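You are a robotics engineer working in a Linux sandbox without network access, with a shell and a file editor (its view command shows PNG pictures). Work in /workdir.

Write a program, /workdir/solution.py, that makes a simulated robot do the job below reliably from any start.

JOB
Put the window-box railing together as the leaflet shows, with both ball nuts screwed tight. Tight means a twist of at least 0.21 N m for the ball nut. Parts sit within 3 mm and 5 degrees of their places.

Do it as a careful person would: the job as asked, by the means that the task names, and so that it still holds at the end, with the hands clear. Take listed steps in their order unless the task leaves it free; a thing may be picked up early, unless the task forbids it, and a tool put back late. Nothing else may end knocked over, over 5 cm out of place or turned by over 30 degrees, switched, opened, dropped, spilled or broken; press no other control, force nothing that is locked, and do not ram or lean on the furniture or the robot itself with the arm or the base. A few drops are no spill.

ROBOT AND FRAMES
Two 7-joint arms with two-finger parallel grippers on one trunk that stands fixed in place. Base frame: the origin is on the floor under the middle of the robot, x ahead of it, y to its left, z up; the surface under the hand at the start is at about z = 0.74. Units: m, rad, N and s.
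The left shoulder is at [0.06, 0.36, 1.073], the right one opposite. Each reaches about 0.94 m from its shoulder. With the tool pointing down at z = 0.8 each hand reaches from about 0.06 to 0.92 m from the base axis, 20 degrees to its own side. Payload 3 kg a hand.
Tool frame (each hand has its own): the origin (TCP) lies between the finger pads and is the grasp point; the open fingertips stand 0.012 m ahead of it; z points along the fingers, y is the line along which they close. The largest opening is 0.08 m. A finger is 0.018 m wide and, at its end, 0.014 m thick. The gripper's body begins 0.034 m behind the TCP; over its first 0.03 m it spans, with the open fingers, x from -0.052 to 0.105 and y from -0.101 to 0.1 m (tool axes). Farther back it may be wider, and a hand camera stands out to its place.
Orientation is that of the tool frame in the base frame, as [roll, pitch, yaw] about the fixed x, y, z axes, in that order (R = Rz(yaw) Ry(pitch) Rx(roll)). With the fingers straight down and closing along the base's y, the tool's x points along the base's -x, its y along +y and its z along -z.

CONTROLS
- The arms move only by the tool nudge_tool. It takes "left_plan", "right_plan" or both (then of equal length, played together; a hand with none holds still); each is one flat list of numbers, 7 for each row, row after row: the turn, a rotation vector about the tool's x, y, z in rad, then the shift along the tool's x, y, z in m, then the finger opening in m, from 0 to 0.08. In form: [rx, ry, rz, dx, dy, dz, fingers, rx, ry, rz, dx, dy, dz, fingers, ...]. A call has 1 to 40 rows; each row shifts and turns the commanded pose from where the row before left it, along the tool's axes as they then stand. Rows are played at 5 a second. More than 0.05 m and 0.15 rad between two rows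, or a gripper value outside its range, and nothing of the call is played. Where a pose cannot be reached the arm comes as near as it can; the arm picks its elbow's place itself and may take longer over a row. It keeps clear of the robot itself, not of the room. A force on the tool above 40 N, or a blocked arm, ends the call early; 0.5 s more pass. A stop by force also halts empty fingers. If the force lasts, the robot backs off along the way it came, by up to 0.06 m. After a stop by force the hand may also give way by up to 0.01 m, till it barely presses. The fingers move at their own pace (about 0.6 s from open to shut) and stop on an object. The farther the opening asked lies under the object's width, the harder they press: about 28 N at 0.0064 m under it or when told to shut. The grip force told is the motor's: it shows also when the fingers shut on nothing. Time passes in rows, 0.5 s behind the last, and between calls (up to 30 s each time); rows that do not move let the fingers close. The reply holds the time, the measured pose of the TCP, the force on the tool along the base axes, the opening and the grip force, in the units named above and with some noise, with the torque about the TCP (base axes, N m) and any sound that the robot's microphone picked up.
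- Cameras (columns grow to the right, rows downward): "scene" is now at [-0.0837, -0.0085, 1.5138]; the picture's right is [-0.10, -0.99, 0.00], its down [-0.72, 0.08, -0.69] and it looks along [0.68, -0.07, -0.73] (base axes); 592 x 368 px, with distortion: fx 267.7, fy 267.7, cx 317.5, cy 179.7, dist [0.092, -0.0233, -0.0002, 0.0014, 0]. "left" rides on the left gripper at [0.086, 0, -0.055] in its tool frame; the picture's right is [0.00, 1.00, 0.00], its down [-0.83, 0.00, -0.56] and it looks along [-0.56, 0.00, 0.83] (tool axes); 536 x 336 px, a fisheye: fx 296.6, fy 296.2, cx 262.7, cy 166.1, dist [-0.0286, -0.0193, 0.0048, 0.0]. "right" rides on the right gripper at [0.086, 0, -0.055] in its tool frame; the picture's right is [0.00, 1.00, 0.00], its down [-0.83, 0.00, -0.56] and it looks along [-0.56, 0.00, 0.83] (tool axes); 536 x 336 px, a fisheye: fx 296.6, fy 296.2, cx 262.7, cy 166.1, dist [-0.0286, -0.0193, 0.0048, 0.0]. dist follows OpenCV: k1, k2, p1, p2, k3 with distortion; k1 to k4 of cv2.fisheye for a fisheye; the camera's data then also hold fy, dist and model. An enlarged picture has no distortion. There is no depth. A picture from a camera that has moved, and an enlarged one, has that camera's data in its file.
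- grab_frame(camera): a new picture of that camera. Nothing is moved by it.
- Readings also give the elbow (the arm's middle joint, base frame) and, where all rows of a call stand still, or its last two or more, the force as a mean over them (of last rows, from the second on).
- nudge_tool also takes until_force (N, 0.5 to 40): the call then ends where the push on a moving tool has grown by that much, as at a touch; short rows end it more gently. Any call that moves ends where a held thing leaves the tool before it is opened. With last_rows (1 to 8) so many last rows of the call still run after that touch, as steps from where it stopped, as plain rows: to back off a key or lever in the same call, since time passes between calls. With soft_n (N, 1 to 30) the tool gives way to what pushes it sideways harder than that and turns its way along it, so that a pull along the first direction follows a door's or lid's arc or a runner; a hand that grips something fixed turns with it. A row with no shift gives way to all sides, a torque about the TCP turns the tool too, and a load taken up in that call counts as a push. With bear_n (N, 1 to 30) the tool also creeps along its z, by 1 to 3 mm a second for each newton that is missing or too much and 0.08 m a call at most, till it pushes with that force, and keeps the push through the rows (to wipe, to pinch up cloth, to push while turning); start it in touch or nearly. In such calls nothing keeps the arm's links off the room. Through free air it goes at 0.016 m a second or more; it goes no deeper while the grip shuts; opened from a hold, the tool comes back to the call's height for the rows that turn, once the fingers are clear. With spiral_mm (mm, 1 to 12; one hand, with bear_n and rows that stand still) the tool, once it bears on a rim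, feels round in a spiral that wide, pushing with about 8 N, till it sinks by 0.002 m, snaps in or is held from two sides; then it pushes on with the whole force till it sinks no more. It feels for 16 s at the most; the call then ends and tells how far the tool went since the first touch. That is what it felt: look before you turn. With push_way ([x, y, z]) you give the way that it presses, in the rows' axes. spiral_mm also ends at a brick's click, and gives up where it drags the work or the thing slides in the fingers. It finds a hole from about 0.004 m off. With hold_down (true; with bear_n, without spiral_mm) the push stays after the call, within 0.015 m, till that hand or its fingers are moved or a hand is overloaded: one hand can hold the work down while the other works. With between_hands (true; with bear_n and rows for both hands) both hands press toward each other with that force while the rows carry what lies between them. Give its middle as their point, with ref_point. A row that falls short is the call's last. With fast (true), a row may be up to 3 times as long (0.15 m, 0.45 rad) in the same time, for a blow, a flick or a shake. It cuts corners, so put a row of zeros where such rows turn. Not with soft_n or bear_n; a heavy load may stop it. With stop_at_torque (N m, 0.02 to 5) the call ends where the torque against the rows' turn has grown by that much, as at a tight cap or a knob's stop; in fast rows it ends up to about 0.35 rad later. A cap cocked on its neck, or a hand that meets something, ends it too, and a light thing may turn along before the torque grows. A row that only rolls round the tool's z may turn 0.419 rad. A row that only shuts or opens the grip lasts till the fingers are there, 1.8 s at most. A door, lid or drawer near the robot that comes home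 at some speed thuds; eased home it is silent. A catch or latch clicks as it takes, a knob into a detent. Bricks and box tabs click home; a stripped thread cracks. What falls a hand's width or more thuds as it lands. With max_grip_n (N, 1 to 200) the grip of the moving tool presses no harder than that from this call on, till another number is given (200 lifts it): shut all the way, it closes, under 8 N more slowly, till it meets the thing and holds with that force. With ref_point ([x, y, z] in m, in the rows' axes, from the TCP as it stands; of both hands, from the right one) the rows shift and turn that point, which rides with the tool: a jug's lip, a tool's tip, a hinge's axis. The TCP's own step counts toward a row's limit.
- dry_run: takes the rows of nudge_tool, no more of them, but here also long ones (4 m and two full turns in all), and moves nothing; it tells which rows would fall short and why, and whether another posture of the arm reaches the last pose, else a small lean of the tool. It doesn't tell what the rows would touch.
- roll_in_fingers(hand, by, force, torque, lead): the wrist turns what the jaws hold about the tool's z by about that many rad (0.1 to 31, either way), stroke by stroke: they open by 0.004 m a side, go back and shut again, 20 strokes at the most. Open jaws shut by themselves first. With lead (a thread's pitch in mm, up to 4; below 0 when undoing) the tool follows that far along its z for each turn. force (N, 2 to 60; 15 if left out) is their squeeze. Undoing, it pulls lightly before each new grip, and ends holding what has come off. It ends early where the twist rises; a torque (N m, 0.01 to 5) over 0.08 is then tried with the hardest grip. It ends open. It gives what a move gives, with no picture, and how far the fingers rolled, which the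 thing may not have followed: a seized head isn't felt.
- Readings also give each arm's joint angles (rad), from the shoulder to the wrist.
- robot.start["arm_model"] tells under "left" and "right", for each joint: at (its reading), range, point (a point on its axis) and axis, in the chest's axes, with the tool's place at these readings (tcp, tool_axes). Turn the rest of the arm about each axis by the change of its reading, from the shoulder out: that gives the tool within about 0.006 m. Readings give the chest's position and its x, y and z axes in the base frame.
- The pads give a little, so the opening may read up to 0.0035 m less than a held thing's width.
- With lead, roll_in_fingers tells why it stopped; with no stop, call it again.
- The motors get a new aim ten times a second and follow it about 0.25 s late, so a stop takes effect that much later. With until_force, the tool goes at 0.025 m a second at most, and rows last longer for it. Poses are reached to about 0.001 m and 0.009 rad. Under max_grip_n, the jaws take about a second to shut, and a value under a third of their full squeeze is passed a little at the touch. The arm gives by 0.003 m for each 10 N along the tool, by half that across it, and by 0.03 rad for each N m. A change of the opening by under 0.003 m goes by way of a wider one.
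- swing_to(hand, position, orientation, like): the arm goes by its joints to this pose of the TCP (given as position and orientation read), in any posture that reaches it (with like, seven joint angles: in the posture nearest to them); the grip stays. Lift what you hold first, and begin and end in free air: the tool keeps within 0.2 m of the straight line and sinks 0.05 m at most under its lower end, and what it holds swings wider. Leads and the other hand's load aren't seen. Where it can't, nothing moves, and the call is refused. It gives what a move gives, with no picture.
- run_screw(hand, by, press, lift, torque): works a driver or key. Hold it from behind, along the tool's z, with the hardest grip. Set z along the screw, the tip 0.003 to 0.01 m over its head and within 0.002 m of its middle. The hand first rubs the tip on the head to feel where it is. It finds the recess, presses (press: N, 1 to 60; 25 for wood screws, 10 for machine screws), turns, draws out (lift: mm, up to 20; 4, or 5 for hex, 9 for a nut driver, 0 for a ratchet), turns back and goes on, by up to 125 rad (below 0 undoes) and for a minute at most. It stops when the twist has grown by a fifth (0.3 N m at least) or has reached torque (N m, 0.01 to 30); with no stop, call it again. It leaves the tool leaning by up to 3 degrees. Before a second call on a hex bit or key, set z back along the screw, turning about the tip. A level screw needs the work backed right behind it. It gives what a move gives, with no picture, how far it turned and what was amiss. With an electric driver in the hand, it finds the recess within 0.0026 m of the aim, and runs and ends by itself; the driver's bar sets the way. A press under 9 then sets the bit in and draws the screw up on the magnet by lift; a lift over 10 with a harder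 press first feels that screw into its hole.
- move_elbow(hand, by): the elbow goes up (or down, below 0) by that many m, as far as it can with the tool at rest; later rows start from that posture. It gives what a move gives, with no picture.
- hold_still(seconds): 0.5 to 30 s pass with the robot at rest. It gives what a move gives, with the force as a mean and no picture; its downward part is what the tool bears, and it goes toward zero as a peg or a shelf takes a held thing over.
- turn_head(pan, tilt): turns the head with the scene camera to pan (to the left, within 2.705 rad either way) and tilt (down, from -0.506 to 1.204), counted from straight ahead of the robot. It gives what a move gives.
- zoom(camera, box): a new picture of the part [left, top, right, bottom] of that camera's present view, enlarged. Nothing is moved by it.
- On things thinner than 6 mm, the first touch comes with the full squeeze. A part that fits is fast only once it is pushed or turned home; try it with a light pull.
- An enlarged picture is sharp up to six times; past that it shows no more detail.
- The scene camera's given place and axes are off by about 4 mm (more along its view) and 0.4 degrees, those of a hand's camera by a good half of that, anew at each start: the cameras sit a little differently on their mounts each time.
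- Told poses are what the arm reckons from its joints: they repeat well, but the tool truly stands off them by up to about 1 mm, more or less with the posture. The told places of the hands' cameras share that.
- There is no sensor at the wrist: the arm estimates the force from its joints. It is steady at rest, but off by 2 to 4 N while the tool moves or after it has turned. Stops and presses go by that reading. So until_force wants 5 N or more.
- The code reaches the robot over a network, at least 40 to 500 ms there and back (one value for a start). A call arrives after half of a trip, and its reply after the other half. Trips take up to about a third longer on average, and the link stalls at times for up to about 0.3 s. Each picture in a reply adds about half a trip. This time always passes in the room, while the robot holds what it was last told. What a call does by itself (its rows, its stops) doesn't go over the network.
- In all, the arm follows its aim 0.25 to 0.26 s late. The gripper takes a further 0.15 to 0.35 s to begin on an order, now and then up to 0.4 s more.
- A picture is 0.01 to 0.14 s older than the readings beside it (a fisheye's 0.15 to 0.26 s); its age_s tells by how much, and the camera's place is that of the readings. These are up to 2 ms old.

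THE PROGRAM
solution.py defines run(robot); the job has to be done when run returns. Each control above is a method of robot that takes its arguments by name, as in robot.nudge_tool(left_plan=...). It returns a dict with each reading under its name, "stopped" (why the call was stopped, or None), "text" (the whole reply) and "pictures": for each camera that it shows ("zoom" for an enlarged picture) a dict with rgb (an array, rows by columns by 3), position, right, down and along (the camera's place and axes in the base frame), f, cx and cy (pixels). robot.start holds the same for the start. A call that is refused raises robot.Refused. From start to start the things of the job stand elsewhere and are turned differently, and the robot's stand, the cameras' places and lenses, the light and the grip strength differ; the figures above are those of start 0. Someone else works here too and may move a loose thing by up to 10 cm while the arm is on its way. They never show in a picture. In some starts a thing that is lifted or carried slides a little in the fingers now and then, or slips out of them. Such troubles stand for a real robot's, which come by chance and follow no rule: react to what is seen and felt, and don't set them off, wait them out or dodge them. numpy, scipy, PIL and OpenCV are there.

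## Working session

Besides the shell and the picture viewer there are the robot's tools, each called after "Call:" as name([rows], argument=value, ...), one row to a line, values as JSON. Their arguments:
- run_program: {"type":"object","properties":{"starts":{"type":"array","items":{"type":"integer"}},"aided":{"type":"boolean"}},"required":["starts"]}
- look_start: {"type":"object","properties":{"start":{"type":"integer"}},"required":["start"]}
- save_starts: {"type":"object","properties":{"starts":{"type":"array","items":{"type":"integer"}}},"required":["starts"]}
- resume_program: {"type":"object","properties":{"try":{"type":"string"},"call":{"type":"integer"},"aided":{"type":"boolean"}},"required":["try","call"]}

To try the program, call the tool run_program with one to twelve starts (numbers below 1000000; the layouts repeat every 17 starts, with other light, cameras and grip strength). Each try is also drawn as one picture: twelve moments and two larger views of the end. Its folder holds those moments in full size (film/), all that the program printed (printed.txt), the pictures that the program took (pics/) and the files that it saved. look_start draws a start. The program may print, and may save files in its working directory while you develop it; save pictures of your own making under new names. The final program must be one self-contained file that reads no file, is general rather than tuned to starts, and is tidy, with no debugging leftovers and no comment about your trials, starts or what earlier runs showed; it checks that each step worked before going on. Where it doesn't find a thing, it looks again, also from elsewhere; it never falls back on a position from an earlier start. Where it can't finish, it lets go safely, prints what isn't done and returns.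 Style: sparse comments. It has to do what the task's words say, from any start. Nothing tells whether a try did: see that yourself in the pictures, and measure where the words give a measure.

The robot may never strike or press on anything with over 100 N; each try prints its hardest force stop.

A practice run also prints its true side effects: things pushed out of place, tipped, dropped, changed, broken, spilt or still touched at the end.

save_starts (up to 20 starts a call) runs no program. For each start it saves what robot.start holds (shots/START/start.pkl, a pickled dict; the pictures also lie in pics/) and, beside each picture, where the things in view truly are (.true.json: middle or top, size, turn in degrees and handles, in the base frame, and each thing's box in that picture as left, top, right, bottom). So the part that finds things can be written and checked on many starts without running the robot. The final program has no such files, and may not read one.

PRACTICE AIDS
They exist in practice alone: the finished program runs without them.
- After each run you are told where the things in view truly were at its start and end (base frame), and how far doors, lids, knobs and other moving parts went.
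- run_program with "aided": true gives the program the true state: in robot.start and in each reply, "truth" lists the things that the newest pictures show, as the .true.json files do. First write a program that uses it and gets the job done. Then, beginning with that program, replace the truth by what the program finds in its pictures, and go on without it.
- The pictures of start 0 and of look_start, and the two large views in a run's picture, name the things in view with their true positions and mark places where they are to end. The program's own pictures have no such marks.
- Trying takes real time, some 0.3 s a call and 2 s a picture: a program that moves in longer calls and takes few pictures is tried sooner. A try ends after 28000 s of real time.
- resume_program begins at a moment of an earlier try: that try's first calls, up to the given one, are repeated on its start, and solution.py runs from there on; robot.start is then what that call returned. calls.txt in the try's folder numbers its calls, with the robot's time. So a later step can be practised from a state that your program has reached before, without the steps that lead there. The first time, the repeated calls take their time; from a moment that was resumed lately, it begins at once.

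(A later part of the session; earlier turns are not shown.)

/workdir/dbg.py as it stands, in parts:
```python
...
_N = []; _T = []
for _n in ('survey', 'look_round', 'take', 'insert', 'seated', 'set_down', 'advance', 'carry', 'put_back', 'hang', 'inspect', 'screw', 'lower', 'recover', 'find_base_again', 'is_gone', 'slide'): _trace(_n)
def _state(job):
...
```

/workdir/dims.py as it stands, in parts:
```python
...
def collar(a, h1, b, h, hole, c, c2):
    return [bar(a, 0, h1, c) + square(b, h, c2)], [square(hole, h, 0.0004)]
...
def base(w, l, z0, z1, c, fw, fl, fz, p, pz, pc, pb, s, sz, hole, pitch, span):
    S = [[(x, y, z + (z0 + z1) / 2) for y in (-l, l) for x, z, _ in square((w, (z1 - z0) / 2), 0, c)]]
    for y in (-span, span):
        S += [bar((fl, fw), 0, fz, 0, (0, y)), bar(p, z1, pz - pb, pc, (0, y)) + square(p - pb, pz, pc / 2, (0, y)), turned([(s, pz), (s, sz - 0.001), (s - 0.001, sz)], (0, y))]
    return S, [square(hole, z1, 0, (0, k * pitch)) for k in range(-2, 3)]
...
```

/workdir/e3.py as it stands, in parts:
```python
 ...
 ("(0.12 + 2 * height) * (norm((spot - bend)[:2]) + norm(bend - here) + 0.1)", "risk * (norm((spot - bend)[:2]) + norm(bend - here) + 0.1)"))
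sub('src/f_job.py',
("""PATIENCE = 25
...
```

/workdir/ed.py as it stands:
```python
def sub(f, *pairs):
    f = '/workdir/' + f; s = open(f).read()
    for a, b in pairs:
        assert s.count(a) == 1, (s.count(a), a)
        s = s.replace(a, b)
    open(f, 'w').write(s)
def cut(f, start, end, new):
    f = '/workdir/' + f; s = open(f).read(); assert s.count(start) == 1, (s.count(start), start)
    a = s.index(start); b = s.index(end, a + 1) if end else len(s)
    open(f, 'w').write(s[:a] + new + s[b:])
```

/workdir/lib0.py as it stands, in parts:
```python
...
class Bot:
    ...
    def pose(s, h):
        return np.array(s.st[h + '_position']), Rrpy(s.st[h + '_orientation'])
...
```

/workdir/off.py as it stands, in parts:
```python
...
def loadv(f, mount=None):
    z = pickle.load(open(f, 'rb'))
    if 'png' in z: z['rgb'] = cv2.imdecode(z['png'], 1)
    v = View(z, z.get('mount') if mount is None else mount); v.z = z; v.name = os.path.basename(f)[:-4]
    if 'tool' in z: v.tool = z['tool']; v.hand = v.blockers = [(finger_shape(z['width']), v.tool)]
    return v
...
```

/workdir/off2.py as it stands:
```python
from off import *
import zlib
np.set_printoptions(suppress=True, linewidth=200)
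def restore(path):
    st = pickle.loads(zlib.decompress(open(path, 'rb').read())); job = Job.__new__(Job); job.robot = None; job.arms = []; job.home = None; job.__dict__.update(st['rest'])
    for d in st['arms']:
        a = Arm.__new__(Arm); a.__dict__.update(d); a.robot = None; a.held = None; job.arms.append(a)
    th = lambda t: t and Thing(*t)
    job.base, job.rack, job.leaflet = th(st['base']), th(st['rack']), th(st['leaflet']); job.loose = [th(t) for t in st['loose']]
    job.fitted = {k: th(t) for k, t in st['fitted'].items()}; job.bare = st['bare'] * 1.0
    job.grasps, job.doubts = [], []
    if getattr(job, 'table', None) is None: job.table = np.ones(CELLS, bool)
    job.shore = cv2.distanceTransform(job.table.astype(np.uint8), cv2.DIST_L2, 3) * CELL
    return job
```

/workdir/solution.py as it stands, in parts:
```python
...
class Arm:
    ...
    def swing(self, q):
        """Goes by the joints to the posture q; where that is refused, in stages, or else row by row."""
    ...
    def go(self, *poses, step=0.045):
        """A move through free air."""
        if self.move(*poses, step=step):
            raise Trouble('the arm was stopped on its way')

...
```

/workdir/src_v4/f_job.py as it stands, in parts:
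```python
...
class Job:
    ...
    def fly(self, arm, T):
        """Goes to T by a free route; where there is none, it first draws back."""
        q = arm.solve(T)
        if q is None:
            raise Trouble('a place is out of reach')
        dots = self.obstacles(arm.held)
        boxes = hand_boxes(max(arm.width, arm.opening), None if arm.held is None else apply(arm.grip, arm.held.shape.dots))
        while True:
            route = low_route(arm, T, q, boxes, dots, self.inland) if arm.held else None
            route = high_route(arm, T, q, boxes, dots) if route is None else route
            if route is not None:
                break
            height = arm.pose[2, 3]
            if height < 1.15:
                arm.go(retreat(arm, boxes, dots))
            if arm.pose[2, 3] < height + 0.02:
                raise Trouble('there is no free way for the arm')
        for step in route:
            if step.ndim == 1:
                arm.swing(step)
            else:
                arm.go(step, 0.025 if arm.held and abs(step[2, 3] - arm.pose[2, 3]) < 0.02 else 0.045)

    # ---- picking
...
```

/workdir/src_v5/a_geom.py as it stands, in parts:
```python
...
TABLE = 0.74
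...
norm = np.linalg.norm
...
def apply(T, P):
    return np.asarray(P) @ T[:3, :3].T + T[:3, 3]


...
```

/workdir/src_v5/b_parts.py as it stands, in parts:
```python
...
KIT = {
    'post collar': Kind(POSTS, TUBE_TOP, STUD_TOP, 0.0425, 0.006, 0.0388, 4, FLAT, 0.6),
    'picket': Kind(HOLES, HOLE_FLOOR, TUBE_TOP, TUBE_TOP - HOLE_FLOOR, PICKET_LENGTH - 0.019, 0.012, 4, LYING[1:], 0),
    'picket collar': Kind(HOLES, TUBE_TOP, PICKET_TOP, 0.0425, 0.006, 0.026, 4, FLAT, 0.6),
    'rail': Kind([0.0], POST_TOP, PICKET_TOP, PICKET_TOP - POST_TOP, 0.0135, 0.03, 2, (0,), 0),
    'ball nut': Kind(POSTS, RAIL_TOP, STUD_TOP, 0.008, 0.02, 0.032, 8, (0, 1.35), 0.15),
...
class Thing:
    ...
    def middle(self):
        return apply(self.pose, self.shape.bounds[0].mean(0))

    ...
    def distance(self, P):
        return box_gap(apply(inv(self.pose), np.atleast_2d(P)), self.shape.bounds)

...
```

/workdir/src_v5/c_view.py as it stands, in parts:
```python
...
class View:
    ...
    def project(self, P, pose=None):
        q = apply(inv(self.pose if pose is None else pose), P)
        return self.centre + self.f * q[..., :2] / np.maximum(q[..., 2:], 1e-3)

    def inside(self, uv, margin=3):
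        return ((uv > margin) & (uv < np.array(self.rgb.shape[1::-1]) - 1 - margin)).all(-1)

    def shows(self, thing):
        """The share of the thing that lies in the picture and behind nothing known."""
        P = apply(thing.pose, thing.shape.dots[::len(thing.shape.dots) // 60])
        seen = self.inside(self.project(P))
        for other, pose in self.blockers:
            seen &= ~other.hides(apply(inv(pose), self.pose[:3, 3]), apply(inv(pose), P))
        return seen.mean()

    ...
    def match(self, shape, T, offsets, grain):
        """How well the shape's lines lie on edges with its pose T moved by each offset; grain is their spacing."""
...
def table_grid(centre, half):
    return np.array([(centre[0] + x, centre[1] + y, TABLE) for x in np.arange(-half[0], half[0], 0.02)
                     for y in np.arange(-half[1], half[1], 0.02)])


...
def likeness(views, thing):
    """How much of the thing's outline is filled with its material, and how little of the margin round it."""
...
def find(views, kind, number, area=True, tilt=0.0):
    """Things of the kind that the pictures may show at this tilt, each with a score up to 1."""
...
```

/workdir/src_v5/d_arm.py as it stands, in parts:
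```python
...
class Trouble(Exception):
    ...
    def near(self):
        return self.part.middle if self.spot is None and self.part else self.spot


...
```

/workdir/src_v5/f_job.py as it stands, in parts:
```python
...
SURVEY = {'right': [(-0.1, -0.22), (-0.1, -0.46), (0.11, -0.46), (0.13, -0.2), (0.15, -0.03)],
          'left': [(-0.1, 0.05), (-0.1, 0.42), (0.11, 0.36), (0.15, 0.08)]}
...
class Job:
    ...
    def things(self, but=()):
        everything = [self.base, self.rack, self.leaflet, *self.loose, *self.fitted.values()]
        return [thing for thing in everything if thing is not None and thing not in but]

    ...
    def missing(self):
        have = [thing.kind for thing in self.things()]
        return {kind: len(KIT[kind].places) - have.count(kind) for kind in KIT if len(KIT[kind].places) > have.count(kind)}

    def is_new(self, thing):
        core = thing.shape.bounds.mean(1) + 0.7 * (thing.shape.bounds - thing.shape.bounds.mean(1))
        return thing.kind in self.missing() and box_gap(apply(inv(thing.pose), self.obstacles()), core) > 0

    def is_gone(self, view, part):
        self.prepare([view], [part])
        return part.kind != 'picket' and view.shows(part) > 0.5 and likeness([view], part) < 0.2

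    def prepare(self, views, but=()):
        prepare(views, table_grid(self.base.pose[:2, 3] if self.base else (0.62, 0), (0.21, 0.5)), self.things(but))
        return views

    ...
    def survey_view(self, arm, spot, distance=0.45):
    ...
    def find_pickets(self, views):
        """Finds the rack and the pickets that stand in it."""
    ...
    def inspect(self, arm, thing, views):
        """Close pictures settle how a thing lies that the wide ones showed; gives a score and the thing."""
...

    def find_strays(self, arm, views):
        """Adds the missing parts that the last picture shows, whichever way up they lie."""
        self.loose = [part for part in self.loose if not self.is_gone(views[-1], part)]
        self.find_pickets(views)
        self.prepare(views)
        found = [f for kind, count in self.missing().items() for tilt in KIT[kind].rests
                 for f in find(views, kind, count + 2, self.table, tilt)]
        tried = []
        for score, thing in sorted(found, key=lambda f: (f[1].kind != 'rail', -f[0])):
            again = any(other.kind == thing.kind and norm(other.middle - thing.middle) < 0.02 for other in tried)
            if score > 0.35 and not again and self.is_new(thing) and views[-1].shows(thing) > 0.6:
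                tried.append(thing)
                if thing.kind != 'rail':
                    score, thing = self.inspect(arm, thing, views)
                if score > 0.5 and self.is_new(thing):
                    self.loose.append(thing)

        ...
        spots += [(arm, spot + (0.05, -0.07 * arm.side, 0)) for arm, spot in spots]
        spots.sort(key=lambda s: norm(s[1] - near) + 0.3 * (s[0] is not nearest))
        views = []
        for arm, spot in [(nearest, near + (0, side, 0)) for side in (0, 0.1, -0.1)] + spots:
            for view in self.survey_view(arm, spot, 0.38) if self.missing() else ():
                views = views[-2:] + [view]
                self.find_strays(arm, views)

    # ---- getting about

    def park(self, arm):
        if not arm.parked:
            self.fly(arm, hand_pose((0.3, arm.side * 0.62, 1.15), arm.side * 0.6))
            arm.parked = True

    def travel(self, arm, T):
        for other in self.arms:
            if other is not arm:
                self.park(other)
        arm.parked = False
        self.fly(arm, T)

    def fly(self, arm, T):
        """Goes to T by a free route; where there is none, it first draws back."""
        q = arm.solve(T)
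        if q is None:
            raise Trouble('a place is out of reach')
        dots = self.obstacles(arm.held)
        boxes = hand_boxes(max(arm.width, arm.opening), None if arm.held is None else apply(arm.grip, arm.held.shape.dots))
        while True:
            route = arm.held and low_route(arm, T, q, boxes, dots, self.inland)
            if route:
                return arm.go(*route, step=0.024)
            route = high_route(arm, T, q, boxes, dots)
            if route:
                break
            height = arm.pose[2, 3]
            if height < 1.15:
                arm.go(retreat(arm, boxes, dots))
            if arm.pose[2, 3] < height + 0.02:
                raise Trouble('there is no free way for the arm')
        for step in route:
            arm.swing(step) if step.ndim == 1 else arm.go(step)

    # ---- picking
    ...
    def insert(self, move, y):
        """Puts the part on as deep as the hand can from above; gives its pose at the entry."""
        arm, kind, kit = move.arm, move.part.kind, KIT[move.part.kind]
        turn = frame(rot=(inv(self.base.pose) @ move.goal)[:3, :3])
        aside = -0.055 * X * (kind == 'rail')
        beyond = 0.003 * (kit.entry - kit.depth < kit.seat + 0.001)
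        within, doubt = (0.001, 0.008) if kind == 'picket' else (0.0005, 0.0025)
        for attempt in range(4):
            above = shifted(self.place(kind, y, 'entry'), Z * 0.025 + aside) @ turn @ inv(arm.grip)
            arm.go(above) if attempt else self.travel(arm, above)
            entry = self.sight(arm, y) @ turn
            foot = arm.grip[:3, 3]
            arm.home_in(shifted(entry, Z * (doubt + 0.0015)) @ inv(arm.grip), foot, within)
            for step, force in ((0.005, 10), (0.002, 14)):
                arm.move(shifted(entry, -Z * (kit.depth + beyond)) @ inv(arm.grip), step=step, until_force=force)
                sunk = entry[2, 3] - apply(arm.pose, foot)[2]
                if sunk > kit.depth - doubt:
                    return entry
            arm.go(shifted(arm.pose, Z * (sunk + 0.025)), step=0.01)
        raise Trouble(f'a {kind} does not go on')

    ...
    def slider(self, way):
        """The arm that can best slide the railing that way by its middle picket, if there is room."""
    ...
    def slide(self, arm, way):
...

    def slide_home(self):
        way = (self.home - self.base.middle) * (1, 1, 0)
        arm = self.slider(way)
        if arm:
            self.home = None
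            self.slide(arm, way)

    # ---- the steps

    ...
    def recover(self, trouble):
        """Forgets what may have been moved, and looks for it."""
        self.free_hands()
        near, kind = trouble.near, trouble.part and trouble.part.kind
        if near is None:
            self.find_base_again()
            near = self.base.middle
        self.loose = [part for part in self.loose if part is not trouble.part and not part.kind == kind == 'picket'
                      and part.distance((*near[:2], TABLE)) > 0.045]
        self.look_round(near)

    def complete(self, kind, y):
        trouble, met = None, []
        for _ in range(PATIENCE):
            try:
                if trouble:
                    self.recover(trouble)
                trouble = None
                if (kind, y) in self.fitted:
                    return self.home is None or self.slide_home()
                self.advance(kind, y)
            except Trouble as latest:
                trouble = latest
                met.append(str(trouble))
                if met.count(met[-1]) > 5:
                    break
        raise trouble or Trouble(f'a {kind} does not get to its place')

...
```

```bash
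cd /workdir && cat > e4.py <<'E'
from ed import *
cut('src/f_job.py', "    def find_strays(self", "    # ---- getting about", '''    def find_rail(self, arm, views):
        """Where the pictures show a stretch of the rail, looks at its two ends and adds it; tells whether it did."""
        for score, rail in find(self.prepare(views), 'rail', 2, self.table)[:1]:
            if score > 0.35:
                ends = sum((self.survey_view(arm, apply(rail.pose, Y * y), 0.38) for y in (-0.17, 0.17)), [])
                found = find(self.prepare(views + ends), 'rail', 3, self.table)
                self.loose += [thing for fit, thing in found[:1] if fit > 0.5 and self.is_new(thing)]
        return 'rail' not in self.missing()

    def find_strays(self, arm, views):
        """Adds the missing parts that the last picture shows, whichever way up they lie."""
        self.find_pickets(views)
        self.prepare(views)
        found = [f for kind, count in self.missing().items() for tilt in KIT[kind].rests
                 for f in find(views, kind, count + 2, self.table, tilt)]
        tried = []
        for score, thing in sorted(found, key=lambda f: -f[0]):
            again = any(other.kind == thing.kind and norm(other.middle - thing.middle) < 0.02 for other in tried)
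            if score > 0.35 and not again and self.is_new(thing) and views[-1].shows(thing) > 0.6:
                tried.append(thing)
                score, thing = self.inspect(arm, thing, views)
                if score > 0.5 and self.is_new(thing):
                    self.loose.append(thing)

    def look_round(self, near, first=True):
        """Looks for missing parts, first where they were seen last, then all over the table.

        The rail comes first, since a stretch of it may pass for a collar."""
        nearest = min(self.arms, key=lambda arm: norm(arm.points[0] - near) + 0.15 * arm.parked)
        spots = [(arm, apply(self.base.pose, (*spot, 0))) for arm in self.arms for spot in SURVEY[arm.name]]
        spots += [(arm, spot + (0.05, -0.07 * arm.side, 0)) for arm, spot in spots]
        spots.sort(key=lambda s: norm(s[1] - near) + 0.3 * (s[0] is not nearest))
        views = []
        for arm, spot in [(nearest, near + (0, side, 0)) for side in (0, 0.1, -0.1)] + spots:
            for view in self.survey_view(arm, spot, 0.38) if self.missing() else ():
                views = views[-2:] + [view]
                self.loose = [part for part in self.loose if not self.is_gone(view, part)]
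                if 'rail' not in self.missing():
                    self.find_strays(arm, views)
                elif self.find_rail(arm, views) and first:
                    return self.look_round(near, False)

''')
sub('src/f_job.py', ("""        self.loose = [part for part in self.loose if part is not trouble.part and not part.kind == kind == 'picket'
                      and part.distance((*near[:2], TABLE)) > 0.045]
""", """        self.loose = [part for part in self.loose if part is not trouble.part and not part.kind == kind == 'picket'
                      and (part.kind == 'rail' or part.distance((*near[:2], TABLE)) > 0.045)]
"""))
sub('dbg.py', ("'is_gone', 'slide')", "'is_gone', 'slide', 'find_rail')"))
E
python3 e4.py && cat > t34.py <<'E'
from off2 import *
job = restore('runs/031_start38/s0334.state') if os.path.exists('runs/031_start38/s0334.state') else restore(sorted(glob.glob('runs/031_start38/s03[23]*.state'))[-1])
rail = [p for p in job.loose if p.kind == 'rail'][0]; print(rail.middle)
job.loose = [p for p in job.loose if p is not rail and norm(p.middle[:2] - (0.49, -0.14)) > 0.06 and norm(p.middle[:2] - (0.477, -0.306)) > 0.02]
V = {n: loadv(glob.glob(f'runs/031_start38/v{n:03d}*.pkl')[0]) for n in (65, 67, 76, 77, 78, 79)}
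for ns in ([65], [65, 67], [65, 67, 76], [67, 76], [76], [76, 77], [76, 77, 78], [65, 76], [65, 67, 78, 79]):
    vs = job.prepare([V[n] for n in ns])
    print(ns, [(round(s, 2), t.middle[:2].round(3)) for s, t in find(vs, 'rail', 3, job.table)])
E
python3 t34.py
```

```text
[0.49484135 0.10067977 0.747     ]
[65] [(np.float64(0.52), array([ 0.495, -0.012])), (np.float64(0.44), array([ 0.495, -0.018])), (np.float64(0.38), array([ 0.496, -0.071]))]
[65, 67] [(np.float64(0.69), array([0.495, 0.1  ])), (np.float64(0.53), array([0.495, 0.044])), (np.float64(0.45), array([0.495, 0.034]))]
[65, 67, 76] [(np.float64(0.65), array([0.494, 0.1  ])), (np.float64(0.65), array([0.494, 0.1  ])), (np.float64(0.54), array([0.494, 0.096]))]
[67, 76] [(np.float64(0.6), array([0.494, 0.1  ])), (np.float64(0.6), array([0.494, 0.1  ])), (np.float64(0.52), array([0.495, 0.096]))]
[76] [(np.float64(0.97), array([0.493, 0.101])), (np.float64(0.85), array([0.493, 0.157])), (np.float64(0.8), array([0.493, 0.107]))]
[76, 77] [(np.float64(0.97), array([0.493, 0.101])), (np.float64(0.85), array([0.493, 0.157])), (np.float64(0.82), array([0.493, 0.107]))]
[76, 77, 78] [(np.float64(0.92), array([0.493, 0.101])), (np.float64(0.92), array([0.493, 0.101])), (np.float64(0.78), array([0.493, 0.107]))]
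[65, 76] [(np.float64(0.68), array([0.494, 0.1  ])), (np.float64(0.66), array([0.494, 0.1  ])), (np.float64(0.66), array([0.494, 0.1  ]))]
[65, 67, 78, 79] [(np.float64(0.62), array([0.494, 0.101])), (np.float64(0.62), array([0.494, 0.101])), (np.float64(0.51), array([0.495, 0.094]))]
```

```bash
cd /workdir && cat > t35.py <<'E'
from off2 import *
out = []
for d in sorted(glob.glob('runs/031_start*') + glob.glob('runs/028_start*'))[int(sys.argv[1])::2]:
    job = restore(sorted(glob.glob(d + '/s*.state'))[0]); first = job.loose
    for f in sorted(glob.glob(d + '/v*survey_view.pkl')):
        v = loadv(f); n = int(v.name[1:4])
        if n > 19:
            th = [Thing(k, p) for k, p in v.z['things']]
        else:
            th = job.things(); v.pose = v.told @ [a for a in job.arms if a.name == v.z['hand']][0].mount
        for part in th:
            if part.kind in KIT and part.kind != 'picket' and part.middle[2] < 0.78:
                prepare([v], table_grid(job.base.pose[:2, 3], (0.21, 0.5)), [t for t in th if t is not part]) if v.inside(v.project(part.corners)).any() else None
                if v.inside(v.project(part.corners)).any() and v.shows(part) > 0.5:
                    out.append((part.kind, round(likeness([v], part), 2), round(float(v.match(part.shape, part.pose, np.zeros((1, 3)), 0.002)[0]), 2), round(v.shows(part), 2), d[5:], v.name))
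for k in KIT:
    rows = sorted(r for r in out if r[0] == k)
    if rows: print(k, len(rows), np.percentile([r[1] for r in rows], (1, 5, 25, 50)).round(2), np.percentile([r[2] for r in rows], (1, 5, 25, 50)).round(2)); [print('   ', *r[1:]) for r in rows[:5]]
E
(python3 t35.py 0 > o1.txt & python3 t35.py 1 > o2.txt; wait); cat o1.txt o2.txt
```

```text
post collar 53 [0.48 0.49 0.55 0.6 ] [0.76 0.78 0.82 0.84]
    0.47 0.84 1.0 028_start36 v003_survey_view
    0.48 0.83 1.0 028_start39 v002_survey_view
    0.48 0.86 1.0 031_start50 v001_survey_view
    0.5 0.8 1.0 031_start45 v001_survey_view
    0.5 0.84 1.0 028_start34 v003_survey_view
picket collar 157 [0.59 0.63 0.67 0.72] [0.65 0.73 0.77 0.8 ]
    0.58 0.78 1.0 028_start36 v001_survey_view
    0.59 0.75 1.0 028_start36 v048_survey_view
    0.59 0.77 1.0 031_start45 v002_survey_view
    0.6 0.82 1.0 031_start45 v002_survey_view
    0.61 0.81 1.0 028_start44 v001_survey_view
rail 21 [0.62 0.76 0.81 0.84] [0.55 0.76 0.79 0.82]
    0.59 0.5 1.0 031_start38 v067_survey_view
    0.76 0.84 1.0 031_start38 v078_survey_view
    0.77 0.85 1.0 031_start38 v080_survey_view
    0.79 0.84 0.94 031_start38 v079_survey_view
    0.81 0.82 1.0 028_start48 v011_survey_view
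ball nut 82 [0.87 0.88 0.89 0.9 ] [0.74 0.77 0.86 0.91]
    0.87 0.78 1.0 031_start52 v001_survey_view
    0.87 0.91 1.0 028_start36 v001_survey_view
    0.87 0.93 1.0 028_start34 v002_survey_view
    0.87 0.94 1.0 028_start36 v002_survey_view
    0.88 0.77 0.97 028_start36 v048_survey_view
finial 233 [0.76 0.8  0.83 0.86] [0.47 0.63 0.71 0.74]
    0.54 0.58 0.56 031_start38 v062_survey_view
    0.67 0.8 0.59 031_start38 v062_survey_view
    0.75 0.72 1.0 031_start45 v002_survey_view
    0.77 0.71 1.0 031_start52 v001_survey_view
    0.78 0.76 1.0 031_start38 v003_survey_view
post collar 55 [0.47 0.49 0.52 0.56] [0.77 0.8  0.82 0.84]
    0.46 0.87 1.0 028_start49 v003_survey_view
    0.47 0.85 1.0 028_start37 v001_survey_view
    0.48 0.8 0.62 028_start49 v004_survey_view
    0.49 0.77 0.59 028_start35 v004_survey_view
    0.49 0.83 1.0 031_start51 v003_survey_view
picket collar 155 [0.61 0.64 0.68 0.72] [0.68 0.73 0.78 0.81]
    0.6 0.78 1.0 028_start41 v003_survey_view
    0.6 0.84 1.0 028_start49 v002_survey_view
    0.61 0.78 1.0 028_start41 v003_survey_view
    0.62 0.78 1.0 031_start43 v011_survey_view
    0.62 0.78 1.0 031_start51 v001_survey_view
rail 19 [0.74 0.78 0.84 0.85] [0.78 0.8  0.82 0.83]
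    0.73 0.78 1.0 031_start51 v020_survey_view
    0.79 0.83 0.85 028_start47 v011_survey_view
    0.81 0.82 1.0 031_start53 v011_survey_view
    0.83 0.83 1.0 028_start41 v011_survey_view
    0.84 0.8 1.0 028_start49 v011_survey_view
ball nut 69 [0.87 0.87 0.89 0.9 ] [0.76 0.79 0.88 0.91]
    0.87 0.92 1.0 028_start49 v003_survey_view
    0.87 0.93 1.0 028_start49 v024_survey_view
    0.87 0.94 1.0 031_start51 v002_survey_view
    0.87 0.94 1.0 031_start53 v002_survey_view
    0.88 0.78 1.0 028_start35 v002_survey_view
finial 257 [0.78 0.79 0.83 0.86] [0.54 0.63 0.69 0.73]
    0.76 0.68 1.0 028_start49 v064_survey_view
    0.77 0.67 1.0 028_start49 v153_survey_view
    0.77 0.73 1.0 028_start35 v001_survey_view
    0.78 0.51 1.0 031_start51 v073_survey_view
    0.78 0.68 1.0 028_start47 v001_survey_view
```

```bash
cd /workdir && cat > e5.py <<'E'
from ed import *
sub('src/f_job.py', ("            if score > 0.35:\n                ends", "            if score > 0.3:\n                ends"),
("self.loose += [thing for fit, thing in found[:1] if fit > 0.5 and self.is_new(thing)]", "self.loose += [thing for score, thing in found[:1] if score > 0.4 and self.is_new(thing)]"),
("""            arm.swing(step) if step.ndim == 1 else arm.go(step)
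""", """            if step.ndim == 1:
                arm.swing(step)
            else:
                arm.go(step)
"""),
("""            arm.go(above) if attempt else self.travel(arm, above)
""", """            if attempt:
                arm.go(above)
            else:
                self.travel(arm, above)
"""),
("""                    return self.home is None or self.slide_home()
""", """                    return self.slide_home()
"""),
("""    def slide_home(self):
        way = (self.home - self.base.middle) * (1, 1, 0)
        arm = self.slider(way)
        if arm:
            self.home = None
            self.slide(arm, way)
""", """    def slide_home(self):
        if self.home is not None:
            way = (self.home - self.base.middle) * (1, 1, 0)
            arm = self.slider(way)
            if arm:
                self.home = None
                self.slide(arm, way)
"""))
E
python3 e5.py && python3 mk.py final && python3 -m pyflakes solution.py 2>&1 | head; awk 'length > 125' solution.py | wc -l; awk 'length > 125 {print length": "$0}' solution.py | cut -c1-150; wc solution.py; grep -n "#" solution.py | cut -c1-150
```

```text
python3.13: No module named pyflakes
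11
129:                 thing.pose, support = settle(showing, thing, *((0.021, 0.003) if large else (0.005, 0.001)), turns_to_try(thing))
126:         return T, [(wrist - 0.384 * along, wrist - 0.2 * along, 0.062), (elbow - 0.06 * across, elbow + 0.06 * across, 0.065),
129:                 cost = 1.5 * abs(lean) + 3 * abs(along) + 55 * min(abs(width - kit.width), 0.01) + 10 * max(0, width - kit.width)
131:         slots = [Thing('picket', self.rack.pose @ frame((x, 0, SLOT_FLOOR))) for x in SLOTS if self.rack and part.kind == 'picket']
126:         floor = np.mgrid[-half[0] - 0.015:half[0] + 0.015:0.004, -half[1] - 0.015:half[1] + 0.015:0.004, 0:1].reshape(3, -1).T
128:             return sum(norm(T[:3, 3] - old[:3, 3]) < 0.006 and norm(T[:3, :3] - old[:3, :3]) < 0.15 for old in self.grasps[-6:])
128:         return easiest([move._replace(cost=move.cost + 0.3 * tries(move.source @ move.grasp)) for move in moves], dots, *bounds)
136:             ends = [move._replace(goal=spot @ frame(rot=Z * 2 * np.pi * k / turns) @ move.goal) for move in moves for k in range(turns)]
131:                 or self.relay(shifting_moves(self.arms, part), lambda there: easiest(righting_moves(self.arms, there), dots, 1.5)))
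130:         moves = by_cost(Move(path_cost(arm, poses, hand_boxes(HANDLE_OPENING), cloud(others)), arm, T, None) for arm in self.arms)
126:         puts = ways_to_fit(self.arms, kind, self.place(kind, y, 'entry'), cloud([t for t in self.things() if t not in parts]))
 1731 10885 87760 solution.py
16:# ---------------------------------------------------------------- poses (4 x 4 matrices)
57:# ---------------------------------------------------------------- shapes
145:# ---------------------------------------------------------------- the kit, each part standing on z = 0
187:# places: along the base; seat: height of the part's foot when home; entry: height at which it meets the work;
188:# depth: how far it is pushed on from above; hold: height of the pads on the part; turns: in how many ways it fits;
189:# rests: the tilts at which it may lie on the table; rights: a tilt from which it falls upright.
236:# ---------------------------------------------------------------- pictures
413:# ---------------------------------------------------------------- finding things on the table
566:# ---------------------------------------------------------------- arms
755:# ---------------------------------------------------------------- planning
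766:# source and goal are the part's poses as the grasp sees them; grasp is the tool's pose in that frame.
1042:# ---------------------------------------------------------------- the job
1059:    # ---- what is where
1241:    # ---- getting about
1280:    # ---- picking
1347:    # ---- fitting
1486:    # ---- moving parts to where they can be taken
1656:    # ---- the steps
```

```bash
cd /workdir && ls && wc -l solution.py src/*.py && awk 'length > 125 {print FILENAME": "FNR": "length}' src/*.py
```

```text
ba0.py
cal_left.npy
cal_right.npy
dbg.py
dims.py
drops.py
e1.py
e2.py
e3.py
e4.py
e5.py
ed.py
exp1.py
exp10.py
exp11.py
exp2.py
exp3.py
exp4.py
exp5.py
exp6.py
exp7.py
exp8.py
exp9.py
lg.py
lib0.py
m.png
mk.py
mont.py
mz.py
o1.txt
o2.txt
off.py
off2.py
pics
runs
shots
solution.py
src
src_v1
src_v2
src_v3
src_v4
src_v5
start0
t1.py
t10.py
t11.py
t12.py
t13.py
t14.py
t15.py
t16.py
t17.py
t18.py
t19.py
t2.py
t20.py
t21.py
t22.py
t23.py
t24.py
t25.py
t26.py
t27.py
t28.py
t29.py
t3.py
t30.py
t31.py
t32.py
t33.py
t34.py
t35.py
t4.py
t5.py
t6.py
t7.py
t8.py
t9.py
tri.py
  1731 solution.py
   142 src/a_geom.py
    91 src/b_parts.py
   330 src/c_view.py
   189 src/d_arm.py
   287 src/e_plan.py
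   692 src/f_job.py
  3462 total
src/c_view.py: 314: 129
src/d_arm.py: 101: 126
src/e_plan.py: 171: 129
src/f_job.py: 458: 131
src/f_job.py: 480: 126
src/f_job.py: 497: 128
src/f_job.py: 499: 128
src/f_job.py: 510: 136
src/f_job.py: 547: 131
src/f_job.py: 576: 130
src/f_job.py: 626: 126
```

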